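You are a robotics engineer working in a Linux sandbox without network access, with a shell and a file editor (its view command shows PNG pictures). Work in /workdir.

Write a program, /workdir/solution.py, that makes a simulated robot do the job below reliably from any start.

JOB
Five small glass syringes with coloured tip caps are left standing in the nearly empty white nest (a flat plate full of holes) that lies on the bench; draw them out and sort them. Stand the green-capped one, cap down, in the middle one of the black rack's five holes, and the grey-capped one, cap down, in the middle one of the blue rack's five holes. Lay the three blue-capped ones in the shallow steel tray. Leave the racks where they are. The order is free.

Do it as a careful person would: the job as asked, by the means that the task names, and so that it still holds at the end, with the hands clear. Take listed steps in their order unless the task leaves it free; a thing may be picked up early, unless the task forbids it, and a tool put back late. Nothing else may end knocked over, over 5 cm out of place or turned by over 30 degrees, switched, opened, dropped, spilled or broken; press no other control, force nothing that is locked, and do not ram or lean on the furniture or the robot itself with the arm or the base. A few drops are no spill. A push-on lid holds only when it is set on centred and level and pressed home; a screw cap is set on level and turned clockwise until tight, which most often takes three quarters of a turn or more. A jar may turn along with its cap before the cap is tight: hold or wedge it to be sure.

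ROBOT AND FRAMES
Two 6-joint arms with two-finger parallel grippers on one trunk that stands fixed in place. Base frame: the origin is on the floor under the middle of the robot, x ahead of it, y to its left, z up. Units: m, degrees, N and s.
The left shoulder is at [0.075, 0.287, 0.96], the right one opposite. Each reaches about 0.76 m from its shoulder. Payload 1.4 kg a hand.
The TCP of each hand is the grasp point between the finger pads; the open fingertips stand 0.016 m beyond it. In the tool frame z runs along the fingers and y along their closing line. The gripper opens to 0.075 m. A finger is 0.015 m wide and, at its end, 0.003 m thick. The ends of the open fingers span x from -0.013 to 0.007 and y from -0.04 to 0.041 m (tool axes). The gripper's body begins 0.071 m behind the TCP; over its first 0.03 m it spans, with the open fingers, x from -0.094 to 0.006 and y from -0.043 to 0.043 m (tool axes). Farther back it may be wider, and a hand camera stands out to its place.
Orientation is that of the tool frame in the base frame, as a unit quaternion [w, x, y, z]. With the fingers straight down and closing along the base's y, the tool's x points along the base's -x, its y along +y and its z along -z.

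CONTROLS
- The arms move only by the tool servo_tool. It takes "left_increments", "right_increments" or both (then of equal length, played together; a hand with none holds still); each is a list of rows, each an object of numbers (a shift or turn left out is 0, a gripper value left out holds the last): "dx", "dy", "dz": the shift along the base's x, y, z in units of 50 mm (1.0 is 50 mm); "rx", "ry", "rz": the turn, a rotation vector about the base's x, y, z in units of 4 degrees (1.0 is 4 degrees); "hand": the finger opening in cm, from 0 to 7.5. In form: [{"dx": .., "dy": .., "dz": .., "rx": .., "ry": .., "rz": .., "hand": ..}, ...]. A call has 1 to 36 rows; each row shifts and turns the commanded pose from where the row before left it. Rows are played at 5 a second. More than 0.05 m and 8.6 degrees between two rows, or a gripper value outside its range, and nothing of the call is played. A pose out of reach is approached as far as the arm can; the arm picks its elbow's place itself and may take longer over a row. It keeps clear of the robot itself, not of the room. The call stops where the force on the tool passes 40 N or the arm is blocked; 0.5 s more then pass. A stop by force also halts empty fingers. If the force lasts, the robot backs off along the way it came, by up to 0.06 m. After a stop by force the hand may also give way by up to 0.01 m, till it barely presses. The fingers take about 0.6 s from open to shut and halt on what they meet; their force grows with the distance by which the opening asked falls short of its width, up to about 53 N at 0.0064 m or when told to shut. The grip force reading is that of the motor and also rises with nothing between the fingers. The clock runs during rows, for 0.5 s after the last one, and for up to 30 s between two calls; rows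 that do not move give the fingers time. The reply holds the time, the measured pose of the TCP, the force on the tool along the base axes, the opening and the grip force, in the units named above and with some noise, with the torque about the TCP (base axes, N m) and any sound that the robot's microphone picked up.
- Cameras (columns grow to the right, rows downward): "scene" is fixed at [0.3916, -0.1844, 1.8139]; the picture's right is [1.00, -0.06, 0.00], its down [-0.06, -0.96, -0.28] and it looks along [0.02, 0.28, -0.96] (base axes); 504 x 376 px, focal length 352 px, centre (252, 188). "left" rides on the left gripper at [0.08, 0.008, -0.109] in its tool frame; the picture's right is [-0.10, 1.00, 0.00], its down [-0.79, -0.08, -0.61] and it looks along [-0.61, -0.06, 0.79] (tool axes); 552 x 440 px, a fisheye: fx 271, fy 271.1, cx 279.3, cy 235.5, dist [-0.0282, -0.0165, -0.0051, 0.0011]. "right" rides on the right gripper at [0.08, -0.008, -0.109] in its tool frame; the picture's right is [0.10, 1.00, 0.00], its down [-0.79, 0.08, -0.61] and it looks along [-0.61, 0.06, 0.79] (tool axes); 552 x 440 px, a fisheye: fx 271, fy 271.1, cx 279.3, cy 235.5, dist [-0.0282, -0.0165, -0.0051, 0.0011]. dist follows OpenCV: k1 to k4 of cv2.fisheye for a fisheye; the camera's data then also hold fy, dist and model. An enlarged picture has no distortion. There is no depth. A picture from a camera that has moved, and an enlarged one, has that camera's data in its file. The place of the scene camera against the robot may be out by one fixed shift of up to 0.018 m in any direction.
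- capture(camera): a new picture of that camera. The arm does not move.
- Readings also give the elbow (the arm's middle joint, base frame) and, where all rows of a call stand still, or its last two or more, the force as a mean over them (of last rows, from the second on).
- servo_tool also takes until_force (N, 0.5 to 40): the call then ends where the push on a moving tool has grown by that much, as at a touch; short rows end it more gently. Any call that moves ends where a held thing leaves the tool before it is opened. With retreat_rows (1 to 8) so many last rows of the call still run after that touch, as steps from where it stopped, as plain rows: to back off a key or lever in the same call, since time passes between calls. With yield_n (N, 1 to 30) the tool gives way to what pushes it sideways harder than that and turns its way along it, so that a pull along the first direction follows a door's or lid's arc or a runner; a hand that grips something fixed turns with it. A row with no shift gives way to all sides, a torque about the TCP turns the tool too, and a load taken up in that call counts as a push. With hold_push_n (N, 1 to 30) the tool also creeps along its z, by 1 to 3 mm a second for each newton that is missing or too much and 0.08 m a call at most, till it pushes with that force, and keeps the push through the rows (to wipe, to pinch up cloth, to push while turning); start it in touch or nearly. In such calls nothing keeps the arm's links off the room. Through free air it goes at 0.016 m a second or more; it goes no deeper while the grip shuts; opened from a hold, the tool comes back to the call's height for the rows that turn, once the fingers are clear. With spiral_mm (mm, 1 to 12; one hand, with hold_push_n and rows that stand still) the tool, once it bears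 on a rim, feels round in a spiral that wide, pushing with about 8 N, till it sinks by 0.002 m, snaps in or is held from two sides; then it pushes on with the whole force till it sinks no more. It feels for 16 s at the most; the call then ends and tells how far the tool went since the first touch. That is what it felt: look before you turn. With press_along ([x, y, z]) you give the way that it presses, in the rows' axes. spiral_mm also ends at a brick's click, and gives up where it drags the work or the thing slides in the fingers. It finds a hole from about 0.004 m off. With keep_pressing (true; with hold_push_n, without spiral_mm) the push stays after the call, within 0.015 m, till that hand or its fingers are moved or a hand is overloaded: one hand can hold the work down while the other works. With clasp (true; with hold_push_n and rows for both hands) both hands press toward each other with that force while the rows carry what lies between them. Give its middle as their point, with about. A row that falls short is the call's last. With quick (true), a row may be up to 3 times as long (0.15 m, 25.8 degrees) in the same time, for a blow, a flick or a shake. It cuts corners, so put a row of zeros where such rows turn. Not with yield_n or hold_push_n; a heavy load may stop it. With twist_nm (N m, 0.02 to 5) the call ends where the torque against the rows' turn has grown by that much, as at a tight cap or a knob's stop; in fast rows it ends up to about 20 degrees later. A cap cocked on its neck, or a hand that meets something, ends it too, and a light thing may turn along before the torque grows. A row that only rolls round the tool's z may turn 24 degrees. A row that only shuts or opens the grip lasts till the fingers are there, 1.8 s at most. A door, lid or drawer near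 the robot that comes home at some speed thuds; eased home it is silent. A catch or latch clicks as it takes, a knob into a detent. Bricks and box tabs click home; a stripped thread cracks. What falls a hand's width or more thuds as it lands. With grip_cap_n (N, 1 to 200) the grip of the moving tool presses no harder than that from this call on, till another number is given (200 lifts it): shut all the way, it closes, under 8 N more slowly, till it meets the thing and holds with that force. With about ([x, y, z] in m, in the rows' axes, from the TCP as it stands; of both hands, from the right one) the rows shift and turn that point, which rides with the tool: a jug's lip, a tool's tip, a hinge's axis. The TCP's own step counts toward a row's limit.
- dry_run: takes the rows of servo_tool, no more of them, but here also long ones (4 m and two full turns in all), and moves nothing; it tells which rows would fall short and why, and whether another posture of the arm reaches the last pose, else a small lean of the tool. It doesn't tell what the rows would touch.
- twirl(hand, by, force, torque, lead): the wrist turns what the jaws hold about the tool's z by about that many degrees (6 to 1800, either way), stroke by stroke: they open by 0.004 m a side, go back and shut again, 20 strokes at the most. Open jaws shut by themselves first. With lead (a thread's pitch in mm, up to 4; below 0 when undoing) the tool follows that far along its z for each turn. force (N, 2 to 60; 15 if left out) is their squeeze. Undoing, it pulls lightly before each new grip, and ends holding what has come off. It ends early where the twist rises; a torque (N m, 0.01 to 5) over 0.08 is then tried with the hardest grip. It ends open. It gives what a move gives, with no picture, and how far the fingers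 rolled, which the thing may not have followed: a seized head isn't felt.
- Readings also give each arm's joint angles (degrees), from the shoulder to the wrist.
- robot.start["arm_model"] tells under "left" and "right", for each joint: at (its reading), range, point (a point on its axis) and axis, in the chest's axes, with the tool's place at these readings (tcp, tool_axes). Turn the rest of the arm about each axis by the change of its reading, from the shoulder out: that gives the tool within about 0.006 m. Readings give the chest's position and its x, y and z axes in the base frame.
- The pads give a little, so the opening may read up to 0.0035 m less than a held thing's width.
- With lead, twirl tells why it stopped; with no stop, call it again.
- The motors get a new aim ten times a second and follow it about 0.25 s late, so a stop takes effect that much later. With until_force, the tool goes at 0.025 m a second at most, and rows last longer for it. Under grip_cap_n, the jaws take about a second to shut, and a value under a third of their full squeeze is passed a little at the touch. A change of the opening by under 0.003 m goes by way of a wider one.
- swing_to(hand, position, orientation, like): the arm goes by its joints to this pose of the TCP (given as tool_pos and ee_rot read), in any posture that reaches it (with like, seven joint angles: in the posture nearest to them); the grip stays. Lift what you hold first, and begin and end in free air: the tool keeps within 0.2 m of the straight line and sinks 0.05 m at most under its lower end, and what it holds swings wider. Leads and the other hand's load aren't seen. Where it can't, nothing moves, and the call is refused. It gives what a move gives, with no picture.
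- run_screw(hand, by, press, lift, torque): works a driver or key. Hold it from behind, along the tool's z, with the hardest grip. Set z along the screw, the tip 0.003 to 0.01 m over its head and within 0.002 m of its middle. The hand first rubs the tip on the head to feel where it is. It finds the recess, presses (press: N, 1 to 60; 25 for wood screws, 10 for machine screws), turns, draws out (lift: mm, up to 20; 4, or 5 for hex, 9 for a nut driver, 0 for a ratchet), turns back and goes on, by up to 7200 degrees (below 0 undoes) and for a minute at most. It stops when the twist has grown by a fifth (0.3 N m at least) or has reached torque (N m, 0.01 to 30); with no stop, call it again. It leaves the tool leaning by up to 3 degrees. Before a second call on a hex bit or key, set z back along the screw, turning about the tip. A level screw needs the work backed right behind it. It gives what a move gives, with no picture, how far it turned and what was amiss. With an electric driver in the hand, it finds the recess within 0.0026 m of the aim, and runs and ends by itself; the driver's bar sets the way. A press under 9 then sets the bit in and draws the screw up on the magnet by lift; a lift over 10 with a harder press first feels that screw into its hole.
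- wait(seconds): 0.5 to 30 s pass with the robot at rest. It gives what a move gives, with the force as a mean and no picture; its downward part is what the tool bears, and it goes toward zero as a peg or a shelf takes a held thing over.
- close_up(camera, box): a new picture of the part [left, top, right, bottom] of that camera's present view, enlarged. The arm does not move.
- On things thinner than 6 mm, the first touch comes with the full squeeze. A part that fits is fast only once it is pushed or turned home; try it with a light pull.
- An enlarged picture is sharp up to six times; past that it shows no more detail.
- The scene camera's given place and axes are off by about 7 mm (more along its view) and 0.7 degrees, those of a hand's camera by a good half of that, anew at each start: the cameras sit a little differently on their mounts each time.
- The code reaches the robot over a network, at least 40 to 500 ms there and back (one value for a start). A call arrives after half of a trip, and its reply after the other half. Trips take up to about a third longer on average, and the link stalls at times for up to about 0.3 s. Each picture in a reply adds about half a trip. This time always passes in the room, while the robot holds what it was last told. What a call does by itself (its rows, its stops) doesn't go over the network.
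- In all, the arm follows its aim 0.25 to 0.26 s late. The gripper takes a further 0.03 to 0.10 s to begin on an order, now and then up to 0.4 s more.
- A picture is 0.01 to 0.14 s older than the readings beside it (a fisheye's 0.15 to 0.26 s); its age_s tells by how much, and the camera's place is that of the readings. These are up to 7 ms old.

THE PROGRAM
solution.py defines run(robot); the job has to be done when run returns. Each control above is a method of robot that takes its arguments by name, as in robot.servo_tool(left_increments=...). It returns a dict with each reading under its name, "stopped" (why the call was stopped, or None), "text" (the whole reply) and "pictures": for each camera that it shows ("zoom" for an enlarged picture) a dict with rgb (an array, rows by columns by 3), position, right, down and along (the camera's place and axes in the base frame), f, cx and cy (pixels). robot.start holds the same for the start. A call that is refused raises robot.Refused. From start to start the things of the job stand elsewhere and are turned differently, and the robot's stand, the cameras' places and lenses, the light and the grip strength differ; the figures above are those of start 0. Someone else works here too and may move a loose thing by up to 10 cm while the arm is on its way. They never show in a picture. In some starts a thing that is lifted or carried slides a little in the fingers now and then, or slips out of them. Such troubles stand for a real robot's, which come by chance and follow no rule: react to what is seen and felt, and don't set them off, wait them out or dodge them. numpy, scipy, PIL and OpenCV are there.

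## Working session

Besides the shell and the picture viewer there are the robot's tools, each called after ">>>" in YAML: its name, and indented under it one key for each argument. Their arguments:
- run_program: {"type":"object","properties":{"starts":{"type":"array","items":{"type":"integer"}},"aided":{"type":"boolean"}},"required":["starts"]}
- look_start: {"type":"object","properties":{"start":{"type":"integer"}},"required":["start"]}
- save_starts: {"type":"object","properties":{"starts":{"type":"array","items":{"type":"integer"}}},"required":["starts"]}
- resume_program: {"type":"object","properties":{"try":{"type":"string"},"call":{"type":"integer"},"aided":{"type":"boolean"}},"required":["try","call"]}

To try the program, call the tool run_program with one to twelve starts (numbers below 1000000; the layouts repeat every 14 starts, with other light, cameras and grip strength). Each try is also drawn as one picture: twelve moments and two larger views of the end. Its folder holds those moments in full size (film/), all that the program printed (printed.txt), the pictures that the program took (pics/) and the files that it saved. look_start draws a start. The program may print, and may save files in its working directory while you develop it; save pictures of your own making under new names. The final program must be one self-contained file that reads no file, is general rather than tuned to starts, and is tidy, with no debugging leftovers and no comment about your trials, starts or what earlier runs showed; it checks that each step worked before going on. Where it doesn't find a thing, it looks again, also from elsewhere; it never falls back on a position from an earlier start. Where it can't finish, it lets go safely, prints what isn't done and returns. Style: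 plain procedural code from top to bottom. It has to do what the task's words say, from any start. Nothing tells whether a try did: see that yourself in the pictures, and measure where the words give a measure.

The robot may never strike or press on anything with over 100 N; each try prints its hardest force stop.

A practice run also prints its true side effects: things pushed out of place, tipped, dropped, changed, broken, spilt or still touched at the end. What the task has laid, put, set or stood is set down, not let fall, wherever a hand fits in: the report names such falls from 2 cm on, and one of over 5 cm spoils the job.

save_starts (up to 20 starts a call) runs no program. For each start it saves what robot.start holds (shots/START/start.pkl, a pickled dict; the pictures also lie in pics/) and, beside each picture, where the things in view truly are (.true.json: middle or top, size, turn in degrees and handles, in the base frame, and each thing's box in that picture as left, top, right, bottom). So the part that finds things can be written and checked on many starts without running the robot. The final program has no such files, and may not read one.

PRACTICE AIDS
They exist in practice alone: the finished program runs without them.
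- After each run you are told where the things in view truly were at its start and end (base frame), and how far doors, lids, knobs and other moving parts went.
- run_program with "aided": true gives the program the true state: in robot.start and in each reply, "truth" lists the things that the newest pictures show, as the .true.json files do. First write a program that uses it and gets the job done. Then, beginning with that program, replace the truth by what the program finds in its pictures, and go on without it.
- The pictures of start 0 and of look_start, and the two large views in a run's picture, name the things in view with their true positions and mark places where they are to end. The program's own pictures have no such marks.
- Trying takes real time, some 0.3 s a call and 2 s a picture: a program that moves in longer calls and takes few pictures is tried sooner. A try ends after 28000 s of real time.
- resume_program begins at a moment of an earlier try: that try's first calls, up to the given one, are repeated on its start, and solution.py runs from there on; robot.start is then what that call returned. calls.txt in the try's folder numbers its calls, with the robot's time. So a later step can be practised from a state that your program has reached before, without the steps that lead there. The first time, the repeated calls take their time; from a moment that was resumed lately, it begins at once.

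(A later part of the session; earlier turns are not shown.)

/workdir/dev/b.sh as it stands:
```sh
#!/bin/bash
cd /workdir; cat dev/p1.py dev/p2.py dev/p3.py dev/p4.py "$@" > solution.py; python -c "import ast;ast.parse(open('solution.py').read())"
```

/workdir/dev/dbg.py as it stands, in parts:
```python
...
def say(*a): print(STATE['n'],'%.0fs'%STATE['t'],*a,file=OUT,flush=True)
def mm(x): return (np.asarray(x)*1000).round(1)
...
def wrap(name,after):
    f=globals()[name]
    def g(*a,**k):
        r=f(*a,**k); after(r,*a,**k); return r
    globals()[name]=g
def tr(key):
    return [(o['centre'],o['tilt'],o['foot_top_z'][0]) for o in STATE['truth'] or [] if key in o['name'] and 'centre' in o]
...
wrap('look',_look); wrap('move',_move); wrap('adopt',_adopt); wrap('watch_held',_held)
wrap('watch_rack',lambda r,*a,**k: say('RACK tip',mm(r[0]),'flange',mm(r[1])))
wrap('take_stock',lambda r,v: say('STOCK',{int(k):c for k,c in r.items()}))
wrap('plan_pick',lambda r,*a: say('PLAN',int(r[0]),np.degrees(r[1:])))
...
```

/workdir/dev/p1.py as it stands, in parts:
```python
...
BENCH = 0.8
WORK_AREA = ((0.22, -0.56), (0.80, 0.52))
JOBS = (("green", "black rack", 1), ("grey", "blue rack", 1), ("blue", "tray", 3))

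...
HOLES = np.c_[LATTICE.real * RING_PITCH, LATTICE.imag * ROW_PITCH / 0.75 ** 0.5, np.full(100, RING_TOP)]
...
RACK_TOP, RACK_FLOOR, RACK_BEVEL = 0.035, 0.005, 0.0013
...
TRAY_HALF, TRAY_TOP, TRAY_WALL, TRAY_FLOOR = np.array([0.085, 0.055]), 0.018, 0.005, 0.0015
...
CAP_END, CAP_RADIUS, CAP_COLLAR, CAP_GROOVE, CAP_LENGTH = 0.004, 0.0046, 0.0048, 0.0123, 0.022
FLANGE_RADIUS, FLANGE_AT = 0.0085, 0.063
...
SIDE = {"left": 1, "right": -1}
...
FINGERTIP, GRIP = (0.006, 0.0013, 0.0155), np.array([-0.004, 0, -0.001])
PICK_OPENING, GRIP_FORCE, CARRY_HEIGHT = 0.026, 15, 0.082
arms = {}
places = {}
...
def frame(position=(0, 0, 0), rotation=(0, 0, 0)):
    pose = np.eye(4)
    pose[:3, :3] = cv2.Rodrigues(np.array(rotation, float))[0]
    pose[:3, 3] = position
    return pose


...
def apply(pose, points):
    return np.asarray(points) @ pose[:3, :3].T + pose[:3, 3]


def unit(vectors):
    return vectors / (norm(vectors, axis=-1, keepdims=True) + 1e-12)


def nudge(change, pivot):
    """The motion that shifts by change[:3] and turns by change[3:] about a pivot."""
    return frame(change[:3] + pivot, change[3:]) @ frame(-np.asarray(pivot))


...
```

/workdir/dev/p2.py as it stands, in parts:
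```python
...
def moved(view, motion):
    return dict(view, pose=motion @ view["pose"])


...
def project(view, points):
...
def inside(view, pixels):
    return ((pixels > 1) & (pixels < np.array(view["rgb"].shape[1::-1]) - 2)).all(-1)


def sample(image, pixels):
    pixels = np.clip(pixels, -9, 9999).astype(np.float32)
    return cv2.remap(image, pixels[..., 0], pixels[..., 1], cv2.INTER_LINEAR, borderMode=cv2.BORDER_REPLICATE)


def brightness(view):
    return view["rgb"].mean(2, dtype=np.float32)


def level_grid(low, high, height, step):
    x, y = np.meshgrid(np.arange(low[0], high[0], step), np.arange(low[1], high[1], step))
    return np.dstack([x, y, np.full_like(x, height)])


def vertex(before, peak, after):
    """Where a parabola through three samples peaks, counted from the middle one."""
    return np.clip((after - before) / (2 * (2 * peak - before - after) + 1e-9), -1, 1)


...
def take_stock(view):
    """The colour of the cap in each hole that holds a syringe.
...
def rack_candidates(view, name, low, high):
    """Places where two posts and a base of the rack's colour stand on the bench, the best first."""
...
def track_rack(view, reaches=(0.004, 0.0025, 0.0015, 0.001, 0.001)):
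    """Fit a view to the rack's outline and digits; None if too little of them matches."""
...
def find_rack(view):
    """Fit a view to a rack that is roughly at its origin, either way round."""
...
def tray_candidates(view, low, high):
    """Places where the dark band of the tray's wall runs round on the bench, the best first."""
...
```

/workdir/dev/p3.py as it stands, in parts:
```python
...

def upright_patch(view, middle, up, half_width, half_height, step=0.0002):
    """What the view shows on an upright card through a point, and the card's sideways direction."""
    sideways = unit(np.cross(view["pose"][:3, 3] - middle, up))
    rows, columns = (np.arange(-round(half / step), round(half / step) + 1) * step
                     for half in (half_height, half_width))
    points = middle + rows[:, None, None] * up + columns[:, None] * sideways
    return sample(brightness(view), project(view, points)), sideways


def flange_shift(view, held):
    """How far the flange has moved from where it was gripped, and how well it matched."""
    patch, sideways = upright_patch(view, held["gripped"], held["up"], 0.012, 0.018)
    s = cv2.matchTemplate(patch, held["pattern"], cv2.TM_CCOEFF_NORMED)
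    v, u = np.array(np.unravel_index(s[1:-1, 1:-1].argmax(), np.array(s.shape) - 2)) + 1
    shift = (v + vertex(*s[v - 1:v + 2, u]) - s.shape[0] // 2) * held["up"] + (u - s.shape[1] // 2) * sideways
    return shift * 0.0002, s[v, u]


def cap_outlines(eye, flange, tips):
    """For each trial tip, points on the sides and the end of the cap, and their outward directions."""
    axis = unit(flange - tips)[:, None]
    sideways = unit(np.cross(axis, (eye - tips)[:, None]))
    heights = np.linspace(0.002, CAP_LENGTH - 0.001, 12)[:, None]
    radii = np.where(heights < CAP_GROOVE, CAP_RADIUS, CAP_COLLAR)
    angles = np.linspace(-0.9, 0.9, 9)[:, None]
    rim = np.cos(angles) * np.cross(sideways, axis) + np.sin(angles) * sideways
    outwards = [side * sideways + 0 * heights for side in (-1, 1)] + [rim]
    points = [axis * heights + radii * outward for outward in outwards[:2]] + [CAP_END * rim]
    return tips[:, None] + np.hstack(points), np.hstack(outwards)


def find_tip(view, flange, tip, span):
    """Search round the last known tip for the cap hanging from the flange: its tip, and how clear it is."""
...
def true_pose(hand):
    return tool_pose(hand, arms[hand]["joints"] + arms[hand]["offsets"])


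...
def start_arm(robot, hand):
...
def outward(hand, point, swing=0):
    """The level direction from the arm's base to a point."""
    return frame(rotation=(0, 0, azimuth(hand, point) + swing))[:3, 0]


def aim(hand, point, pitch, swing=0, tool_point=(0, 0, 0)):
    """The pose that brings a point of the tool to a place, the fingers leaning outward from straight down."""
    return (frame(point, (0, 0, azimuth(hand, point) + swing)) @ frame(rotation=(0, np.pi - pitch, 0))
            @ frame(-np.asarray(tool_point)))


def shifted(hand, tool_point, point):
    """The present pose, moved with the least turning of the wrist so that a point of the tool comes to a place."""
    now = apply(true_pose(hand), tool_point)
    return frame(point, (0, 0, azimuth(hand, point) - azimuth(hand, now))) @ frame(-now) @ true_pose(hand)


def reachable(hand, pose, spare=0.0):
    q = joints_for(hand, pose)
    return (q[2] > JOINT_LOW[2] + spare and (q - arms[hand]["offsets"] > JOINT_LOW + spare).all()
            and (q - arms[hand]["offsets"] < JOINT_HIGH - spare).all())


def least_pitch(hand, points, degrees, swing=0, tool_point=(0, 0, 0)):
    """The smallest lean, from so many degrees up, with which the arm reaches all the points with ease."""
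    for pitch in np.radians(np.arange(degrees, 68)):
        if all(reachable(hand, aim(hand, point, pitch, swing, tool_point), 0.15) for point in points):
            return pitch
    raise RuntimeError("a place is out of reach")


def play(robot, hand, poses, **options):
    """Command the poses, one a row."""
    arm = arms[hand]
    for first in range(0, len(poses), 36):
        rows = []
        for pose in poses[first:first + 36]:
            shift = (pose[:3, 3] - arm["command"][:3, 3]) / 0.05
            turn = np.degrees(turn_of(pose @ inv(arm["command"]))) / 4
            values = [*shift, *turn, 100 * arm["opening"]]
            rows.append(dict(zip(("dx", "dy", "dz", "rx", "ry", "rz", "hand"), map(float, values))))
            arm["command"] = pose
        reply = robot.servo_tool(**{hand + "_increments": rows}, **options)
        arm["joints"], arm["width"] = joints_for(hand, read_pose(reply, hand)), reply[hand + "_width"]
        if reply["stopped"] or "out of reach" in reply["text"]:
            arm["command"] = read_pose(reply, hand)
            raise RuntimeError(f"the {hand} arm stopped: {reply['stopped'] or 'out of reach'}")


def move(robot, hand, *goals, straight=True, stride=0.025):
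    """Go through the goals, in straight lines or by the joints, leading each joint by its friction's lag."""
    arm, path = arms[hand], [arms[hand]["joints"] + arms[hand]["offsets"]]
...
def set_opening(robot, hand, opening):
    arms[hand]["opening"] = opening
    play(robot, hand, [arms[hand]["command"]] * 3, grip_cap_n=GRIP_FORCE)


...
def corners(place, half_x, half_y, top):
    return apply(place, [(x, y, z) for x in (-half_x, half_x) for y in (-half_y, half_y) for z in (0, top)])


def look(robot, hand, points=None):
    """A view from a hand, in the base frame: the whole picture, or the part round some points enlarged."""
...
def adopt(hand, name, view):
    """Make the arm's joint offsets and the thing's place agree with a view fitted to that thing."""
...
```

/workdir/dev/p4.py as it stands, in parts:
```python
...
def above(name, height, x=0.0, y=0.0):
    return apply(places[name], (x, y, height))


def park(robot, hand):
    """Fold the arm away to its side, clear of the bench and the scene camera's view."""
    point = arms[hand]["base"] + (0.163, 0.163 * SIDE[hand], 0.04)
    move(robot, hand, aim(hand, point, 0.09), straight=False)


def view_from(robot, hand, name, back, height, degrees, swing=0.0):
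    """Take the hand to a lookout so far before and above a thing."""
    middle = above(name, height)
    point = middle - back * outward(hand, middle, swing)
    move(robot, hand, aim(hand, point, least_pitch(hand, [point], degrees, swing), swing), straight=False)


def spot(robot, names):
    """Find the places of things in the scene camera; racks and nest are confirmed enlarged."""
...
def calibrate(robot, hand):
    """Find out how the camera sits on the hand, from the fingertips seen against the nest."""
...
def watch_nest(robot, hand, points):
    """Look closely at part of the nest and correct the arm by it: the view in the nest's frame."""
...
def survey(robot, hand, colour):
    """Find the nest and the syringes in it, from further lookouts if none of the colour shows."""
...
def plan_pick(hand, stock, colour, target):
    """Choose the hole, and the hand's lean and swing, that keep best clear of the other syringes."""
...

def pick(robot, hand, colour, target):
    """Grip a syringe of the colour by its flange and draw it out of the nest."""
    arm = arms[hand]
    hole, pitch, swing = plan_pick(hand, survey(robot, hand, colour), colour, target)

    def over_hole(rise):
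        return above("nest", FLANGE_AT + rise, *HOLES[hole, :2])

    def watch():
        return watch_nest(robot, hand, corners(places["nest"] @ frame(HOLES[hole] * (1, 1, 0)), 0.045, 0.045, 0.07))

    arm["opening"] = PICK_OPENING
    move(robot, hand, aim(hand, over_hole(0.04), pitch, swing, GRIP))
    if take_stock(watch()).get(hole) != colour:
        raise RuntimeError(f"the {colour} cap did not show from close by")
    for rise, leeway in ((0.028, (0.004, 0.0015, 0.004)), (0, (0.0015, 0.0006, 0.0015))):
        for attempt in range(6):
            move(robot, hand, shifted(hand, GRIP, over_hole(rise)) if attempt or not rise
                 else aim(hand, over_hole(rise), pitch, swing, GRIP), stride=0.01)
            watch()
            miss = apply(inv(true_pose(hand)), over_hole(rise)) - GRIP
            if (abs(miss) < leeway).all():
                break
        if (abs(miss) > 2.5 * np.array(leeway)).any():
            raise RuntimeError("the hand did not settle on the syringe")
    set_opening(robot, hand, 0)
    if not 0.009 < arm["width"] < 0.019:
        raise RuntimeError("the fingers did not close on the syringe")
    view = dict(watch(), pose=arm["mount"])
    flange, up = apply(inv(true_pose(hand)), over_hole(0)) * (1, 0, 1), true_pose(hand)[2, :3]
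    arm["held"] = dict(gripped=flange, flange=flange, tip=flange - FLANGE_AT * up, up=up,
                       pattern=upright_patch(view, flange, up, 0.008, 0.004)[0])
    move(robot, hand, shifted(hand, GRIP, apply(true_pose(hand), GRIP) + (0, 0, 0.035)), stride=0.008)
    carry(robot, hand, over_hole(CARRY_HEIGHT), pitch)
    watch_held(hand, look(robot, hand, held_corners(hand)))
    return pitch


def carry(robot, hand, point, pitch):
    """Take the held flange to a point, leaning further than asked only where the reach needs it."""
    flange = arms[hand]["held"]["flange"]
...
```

```bash
cd /workdir; python - <<'E'
s=open('dev/p3.py').read()
a=s.index('def upright_patch'); b=s.index('def cap_outlines')
s=s[:a]+'''def upright_patch(view, middle, up, half_width, half_height, step=0.0002):
    """The level lines that the view shows on an upright card through a point, and the card's sideways direction."""
    sideways = unit(np.cross(view["pose"][:3, 3] - middle, up))
    rows, columns = (np.arange(-round(half / step), round(half / step) + 1) * step
                     for half in (half_height + 25 * step, half_width))
    points = middle + rows[:, None, None] * up + columns[:, None] * sideways
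    patch = cv2.GaussianBlur(np.log(sample(brightness(view), project(view, points)) + 15), (0, 0), 1.5)
    return (patch - ndimage.gaussian_filter1d(patch, 10, axis=0))[25:-25], sideways


def flange_shift(view, held):
    """How far the flange has moved from where it was gripped, and how well it matched."""
    patch, sideways = upright_patch(view, held["gripped"], held["up"], 0.012, 0.024)
    s = cv2.matchTemplate(patch, held["pattern"], cv2.TM_CCOEFF_NORMED)
    v, u = np.array(np.unravel_index(s[1:-1, 1:-1].argmax(), np.array(s.shape) - 2)) + 1
    shift = (v + vertex(*s[v - 1:v + 2, u]) - s.shape[0] // 2) * held["up"] + (u - s.shape[1] // 2) * sideways
    return shift * 0.0002, s[v, u]


'''+s[b:]
open('dev/p3.py','w').write(s)

s=open('dev/p2.py').read()
s+='''def find_caps(view, colour, low, high):
    """Middles of the green or blue caps that lie in a level part of the view."""
    step = 0.001
    grid = level_grid(low, high, TRAY_FLOOR + CAP_RADIUS, step)
    pixels = project(view, grid)
    logs = np.log(sample(view["rgb"].astype(np.float32), pixels) + 8)
    red, green, blue = np.moveaxis(logs - np.median(logs[inside(view, pixels)], 0), 2, 0)
    tint = blue - np.maximum(red, green) if colour == "blue" else green - np.maximum(red, blue)
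    blobs, count = ndimage.label((tint > 0.2) & inside(view, pixels))
    spots = [grid[blobs == k + 1] for k in range(count)]
    return np.reshape([spot.mean(0) for spot in spots if 0.00006 < len(spot) * step ** 2 < 0.0009], (-1, 3))


'''
open('dev/p2.py','w').write(s)

s=open('dev/p1.py').read()
s=s.replace('JOBS = (("green", "black rack", 1), ("grey", "blue rack", 1), ("blue", "tray", 3))','JOBS = [("green", "black rack"), ("grey", "blue rack")] + [("blue", "tray")] * 3')
open('dev/p1.py','w').write(s)

s=open('dev/p4.py').read()
a=s.index('def pick(')
s=s[:a]+'''def pick(robot, hand, colour, target):
    """Grip a syringe of the colour by its flange and draw it out of the nest."""
    arm, stock = arms[hand], survey(robot, hand, colour)
    hole, pitch, swing = plan_pick(hand, stock, colour, target)

    def over_hole(rise):
        return above("nest", FLANGE_AT + rise, *HOLES[hole, :2])

    def watch():
        return watch_nest(robot, hand, corners(places["nest"] @ frame(HOLES[hole] * (1, 1, 0)), 0.045, 0.045, 0.07))

    arm["opening"] = PICK_OPENING
    move(robot, hand, aim(hand, over_hole(0.04), pitch, swing, GRIP))
    if not any(seen == stock.get(other) == colour for other, seen in take_stock(watch()).items()):
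        raise RuntimeError(f"the {colour} cap did not show from close by")
    for rise, leeway in ((0.028, (0.004, 0.0015, 0.004)), (0, (0.002, 0.0006, 0.002))):
        for attempt in range(6):
            move(robot, hand, shifted(hand, GRIP, over_hole(rise)) if attempt or not rise
                 else aim(hand, over_hole(rise), pitch, swing, GRIP), stride=0.01)
            watch()
            miss = apply(inv(true_pose(hand)), over_hole(rise)) - GRIP
            if (abs(miss) < leeway).all():
                break
        if (abs(miss) > 2.5 * np.array(leeway)).any():
            raise RuntimeError("the hand did not settle on the syringe")
    set_opening(robot, hand, 0)
    if not 0.009 < arm["width"] < 0.019:
        raise RuntimeError("the fingers did not close on the syringe")
    view = dict(watch(), pose=arm["mount"])
    flange, up = apply(inv(true_pose(hand)), over_hole(0)) * (1, 0, 1), true_pose(hand)[2, :3]
    arm["held"] = dict(gripped=flange, flange=flange, tip=flange - FLANGE_AT * up, up=up, pitch=pitch,
                       pattern=upright_patch(view, flange, up, 0.009, 0.004)[0])
    withdraw(robot, hand)
    watch_held(hand, look(robot, hand, held_corners(hand)))


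def withdraw(robot, hand):
    """Rise straight up till the hand and what it holds are over everything on the bench."""
    pose = true_pose(hand)
    point = apply(pose, GRIP)
    top = np.r_[point[:2], BENCH + FLANGE_AT + CARRY_HEIGHT]
    if point[2] < top[2] - 0.035:
        move(robot, hand, shifted(hand, GRIP, point + (0, 0, 0.035)), stride=0.008)
    pitch = least_pitch(hand, [top], np.degrees(np.arccos(-pose[2, 2])), 0, GRIP)
    move(robot, hand, aim(hand, top, pitch, 0, GRIP))


def carry(robot, hand, point):
    """Take the held flange to a point, leaning further than at the pick only where the reach needs it."""
    held = arms[hand]["held"]
    pitch = least_pitch(hand, [point], np.degrees(held["pitch"]), 0, held["flange"])
    move(robot, hand, aim(hand, point, pitch, 0, held["flange"]))


def held_corners(hand):
    held = arms[hand]["held"]
    return np.vstack([corners(true_pose(hand) @ frame(held[end] - (0, 0, 0.012)), 0.012, 0.015, 0.024)
                      for end in ("flange", "tip")])


def watch_held(hand, view, spans=(0.006, 0.02)):
    """Update how the syringe sits in the fingers, searching for its tip within the spans."""
    held, view = arms[hand]["held"], dict(view, pose=arms[hand]["mount"])
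    shift, match = flange_shift(view, held)
    if match > 0.58:
        held.update(flange=held["gripped"] + shift, tip=held["tip"] + held["gripped"] + shift - held["flange"])
    best = 0.3
    for span in spans:
        tip, clearness = find_tip(view, held["flange"], held["tip"], span)
        if clearness > best:
            held["tip"], best = tip, clearness + 0.12
        if clearness > 0.5:
            break
    held["q"] = match, best - 0.12


def locate(robot, hand, name):
    """Carry the syringe to a lookout before its rack or tray, and find that afresh: the view from there."""
    for back, rise, sideways in ((0.03, 0, 0), (0.08, 0.04, 0), (0.05, 0.02, 0.06), (0.05, 0.02, -0.06)):
        middle = above(name, FLANGE_AT + CARRY_HEIGHT + rise)
        carry(robot, hand, middle - back * outward(hand, middle) + sideways * outward(hand, middle, np.pi / 2))
        view = look(robot, hand)
        area = middle[:2] - 0.21, middle[:2] + 0.21
        if name == "tray":
            score, place = tray_candidates(view, *area)[0]
            if score > 0.45:
                places[name] = place
                return view
            continue
        for _, guess in rack_candidates(view, name, *area)[:2]:
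            fitted = find_rack(moved(look(robot, hand, corners(guess, 0.085, 0.04, RACK_TOP)), inv(guess)))
            if fitted is not None:
                adopt(hand, name, fitted)
                return view
    raise RuntimeError(f"the {name} was not found")


def watch_rack(robot, hand, name, points):
    """Look at the rack and some points together and correct the arm by it: the view in the rack's frame."""
    view = look(robot, hand, np.vstack([corners(places[name], 0.074, 0.028, RACK_TOP), points]))
    view = track_rack(moved(view, inv(places[name])))
    if view is None:
        raise RuntimeError(f"the {name} is not where it was")
    adopt(hand, name, view)
    return view


def hanging(hand, point):
    """A pose in which the held syringe hangs with its tip at a point, as upright as the reach allows."""
    held = arms[hand]["held"]
    ends = [point + (0, 0, FLANGE_AT), point + (0, 0, FLANGE_AT - RACK_TOP)]
    pose = aim(hand, point, least_pitch(hand, ends, np.degrees(held["pitch"]), 0, held["flange"]), 0, held["tip"])
    axis = pose[:3, :3] @ unit(held["flange"] - held["tip"])
    turn = unit(np.cross(axis, (0, 0, 1))) * np.arccos(min(axis[2], 1))
    for part in (1, 0.75, 0.5, 0.25):
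        righted = nudge(np.r_[0, 0, 0, part * turn], point) @ pose
        if reachable(hand, righted, 0.05):
            return righted
    return pose


def stand_in_rack(robot, hand, name):
    """Lower the cap into the rack's middle hole, steering by the picture, and let go at the bottom."""
    held, entered = arms[hand]["held"], False
    locate(robot, hand, name)
    carry(robot, hand, above(name, FLANGE_AT + CARRY_HEIGHT))
    watch_held(hand, look(robot, hand, held_corners(hand)))
    move(robot, hand, hanging(hand, above(name, RACK_TOP + 0.015)))
    for _ in range(24):
        watch_held(hand, watch_rack(robot, hand, name, held_corners(hand)), () if entered else (0.004, 0.012))
        tip, flange = apply(inv(places[name]) @ true_pose(hand), [held["tip"], held["flange"]])
        held["rk"] = tip, flange
        entered = entered or tip[2] < RACK_TOP - 0.004 and norm(tip[:2]) < 0.003
        if entered and tip[2] < RACK_FLOOR + 0.003:
            break
        if entered:
            height = max(tip[2] - 0.013, RACK_FLOOR + 0.001)
            move(robot, hand, shifted(hand, held["flange"], above(name, height + FLANGE_AT)), stride=0.004)
            continue
        if tip[2] < RACK_TOP + 0.007 and norm(tip[:2]) < 0.0009:
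            height = RACK_TOP - 0.007
        else:
            height = RACK_TOP + 0.004
        move(robot, hand, shifted(hand, held["tip"], above(name, height)), stride=0.004)
    else:
        raise RuntimeError(f"the cap did not go into the {name}")
    let_go(robot, hand)
    watch_rack(robot, hand, name, above(name, FLANGE_AT + 0.02))


def let_go(robot, hand):
    arms[hand]["held"] = None
    set_opening(robot, hand, PICK_OPENING)
    withdraw(robot, hand)


def lay_down(robot, hand, foot):
    """Set the cap down at foot and swing the flange down beyond it, so that the syringe lies."""
    held, out = arms[hand]["held"], outward(hand, foot)
    pitch = least_pitch(hand, [foot + 0.07 * out + (0, 0, height) for height in (0.02, 0.07)], 15, 0, held["flange"])
    start = aim(hand, foot, pitch, 0, held["tip"])
    move(robot, hand, frame((0, 0, 0.012)) @ start)
    first = np.arcsin((apply(start, held["flange"]) - foot) @ out / FLANGE_AT)
    arc = [foot + FLANGE_AT * (np.sin(tilt) * out + (0, 0, np.cos(tilt))) + 0.005 * (tilt - first) * out
           for tilt in np.linspace(first, np.radians(73), 7)]
    move(robot, hand, *[aim(hand, point, pitch, 0, held["flange"]) for point in arc], stride=0.006)
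    let_go(robot, hand)


def caps_in_tray(view):
    return apply(places["tray"], find_caps(moved(view, inv(places["tray"])), "blue", -TRAY_HALF, TRAY_HALF))


def free_spot(hand, caps):
    """Where in the tray to set a cap down, so that syringe and fingers keep clear of the walls and the others."""
    axes = np.array([outward(hand, above("tray", 0), swing) for swing in (0, np.pi / 2)])
    feet = apply(places["tray"], level_grid(-TRAY_HALF, TRAY_HALF, TRAY_FLOOR + CAP_RADIUS, 0.003).reshape(-1, 3))
    outline = feet[:, None] + [(-0.003, 0), (0.02, 0), (0.045, 0), (0.078, -0.016), (0.078, 0.016)] @ axes
    local = apply(inv(places["tray"]), outline)[..., :2]
    walls = (TRAY_HALF - TRAY_WALL - abs(local)).min((1, 2))
    others = (caps[:, None] + np.outer(np.linspace(-0.01, 0.055, 8), axes[0])).reshape(-1, 3)
    gaps = norm(outline[:, :, None] - others, axis=3).min((1, 2), initial=1)
    return feet[(np.minimum(walls, 0.012) + 0.6 * np.minimum(gaps, 0.02) - 0.03 * norm(local.mean(1), axis=1)).argmax()]


def lay_in_tray(robot, hand):
    view = locate(robot, hand, "tray")
    foot = free_spot(hand, arms[hand].get("caps", np.zeros((0, 3))))
    carry(robot, hand, foot + (0, 0, FLANGE_AT + CARRY_HEIGHT))
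    watch_held(hand, look(robot, hand, held_corners(hand)))
    lay_down(robot, hand, foot)
    view_from(robot, hand, "tray", 0.0, 0.15, 20)
    arms[hand]["caps"] = caps_in_tray(look(robot, hand))


def sort_one(robot, hand, colour, target):
    if not arms[hand]["calibrated"]:
        calibrate(robot, hand)
    if not arms[hand]["held"]:
        pick(robot, hand, colour, target)
    if target == "tray":
        lay_in_tray(robot, hand)
    else:
        stand_in_rack(robot, hand, target)


def run(robot):
    for hand in SIDE:
        start_arm(robot, hand)
        park(robot, hand)
    spot(robot, ("nest", "black rack", "blue rack", "tray"))
    last = None
    for colour, target in JOBS:
        hand = "left" if target == "tray" else "right"
        if last not in (None, hand):
            park(robot, last)
        last = hand
        for attempt in range(3):
            try:
                sort_one(robot, hand, colour, target)
                break
            except (RuntimeError, robot.Refused) as trouble:
                note(f"{colour} cap: {trouble}")
                if arms[hand]["held"]:
                    withdraw(robot, hand)
                else:
                    let_go(robot, hand)
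                    park(robot, hand)
                    spot(robot, ("nest", "black rack", "blue rack", "tray"))
    park(robot, last)


'''
open('dev/p4.py','w').write(s)

s=open('dev/p3.py').read()
s=s.replace('''            raise RuntimeError(f"the {hand} arm stopped: {reply['stopped'] or 'out of reach'}")
''','''            raise RuntimeError(f"the {hand} arm stopped: {reply['stopped'] or 'out of reach'}")
        if arm["held"] and arm["width"] < 0.007:
            arm["held"] = None
            raise RuntimeError("the syringe slipped out of the fingers")
''')
open('dev/p3.py','w').write(s)

s=open('dev/dbg.py').read()
s=s.replace("wrap('watch_rack',lambda r,*a,**k: say('RACK tip',mm(r[0]),'flange',mm(r[1])))\n","wrap('caps_in_tray',lambda r,*a: say('NOTE caps',mm(r[:,:2]).tolist()) if len(r)!=sum(t[1]>60 for t in tr('blue capped')) else 0)\ndef note(x): say('TROUBLE',x,STATE['reply']['text'][-200:].replace('\\n',' ') if 'stopped' in x or 'slipped' in x else ''); print(x)\n")
s=s.replace("<.03])","<.03],*[('RACK',mm(apply(inv(places[k])@true_pose(hand),h['tip'])).tolist()) for k in places if 'rack' in k and norm(places[k][:2,3]-true_pose(hand)[:2,3])<.02])")
open('dev/dbg.py','w').write(s)
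E
sed -i '/held\["rk"\]/d' dev/p4.py; dev/b.sh dev/dbg.py
```

```text
(no output)
```

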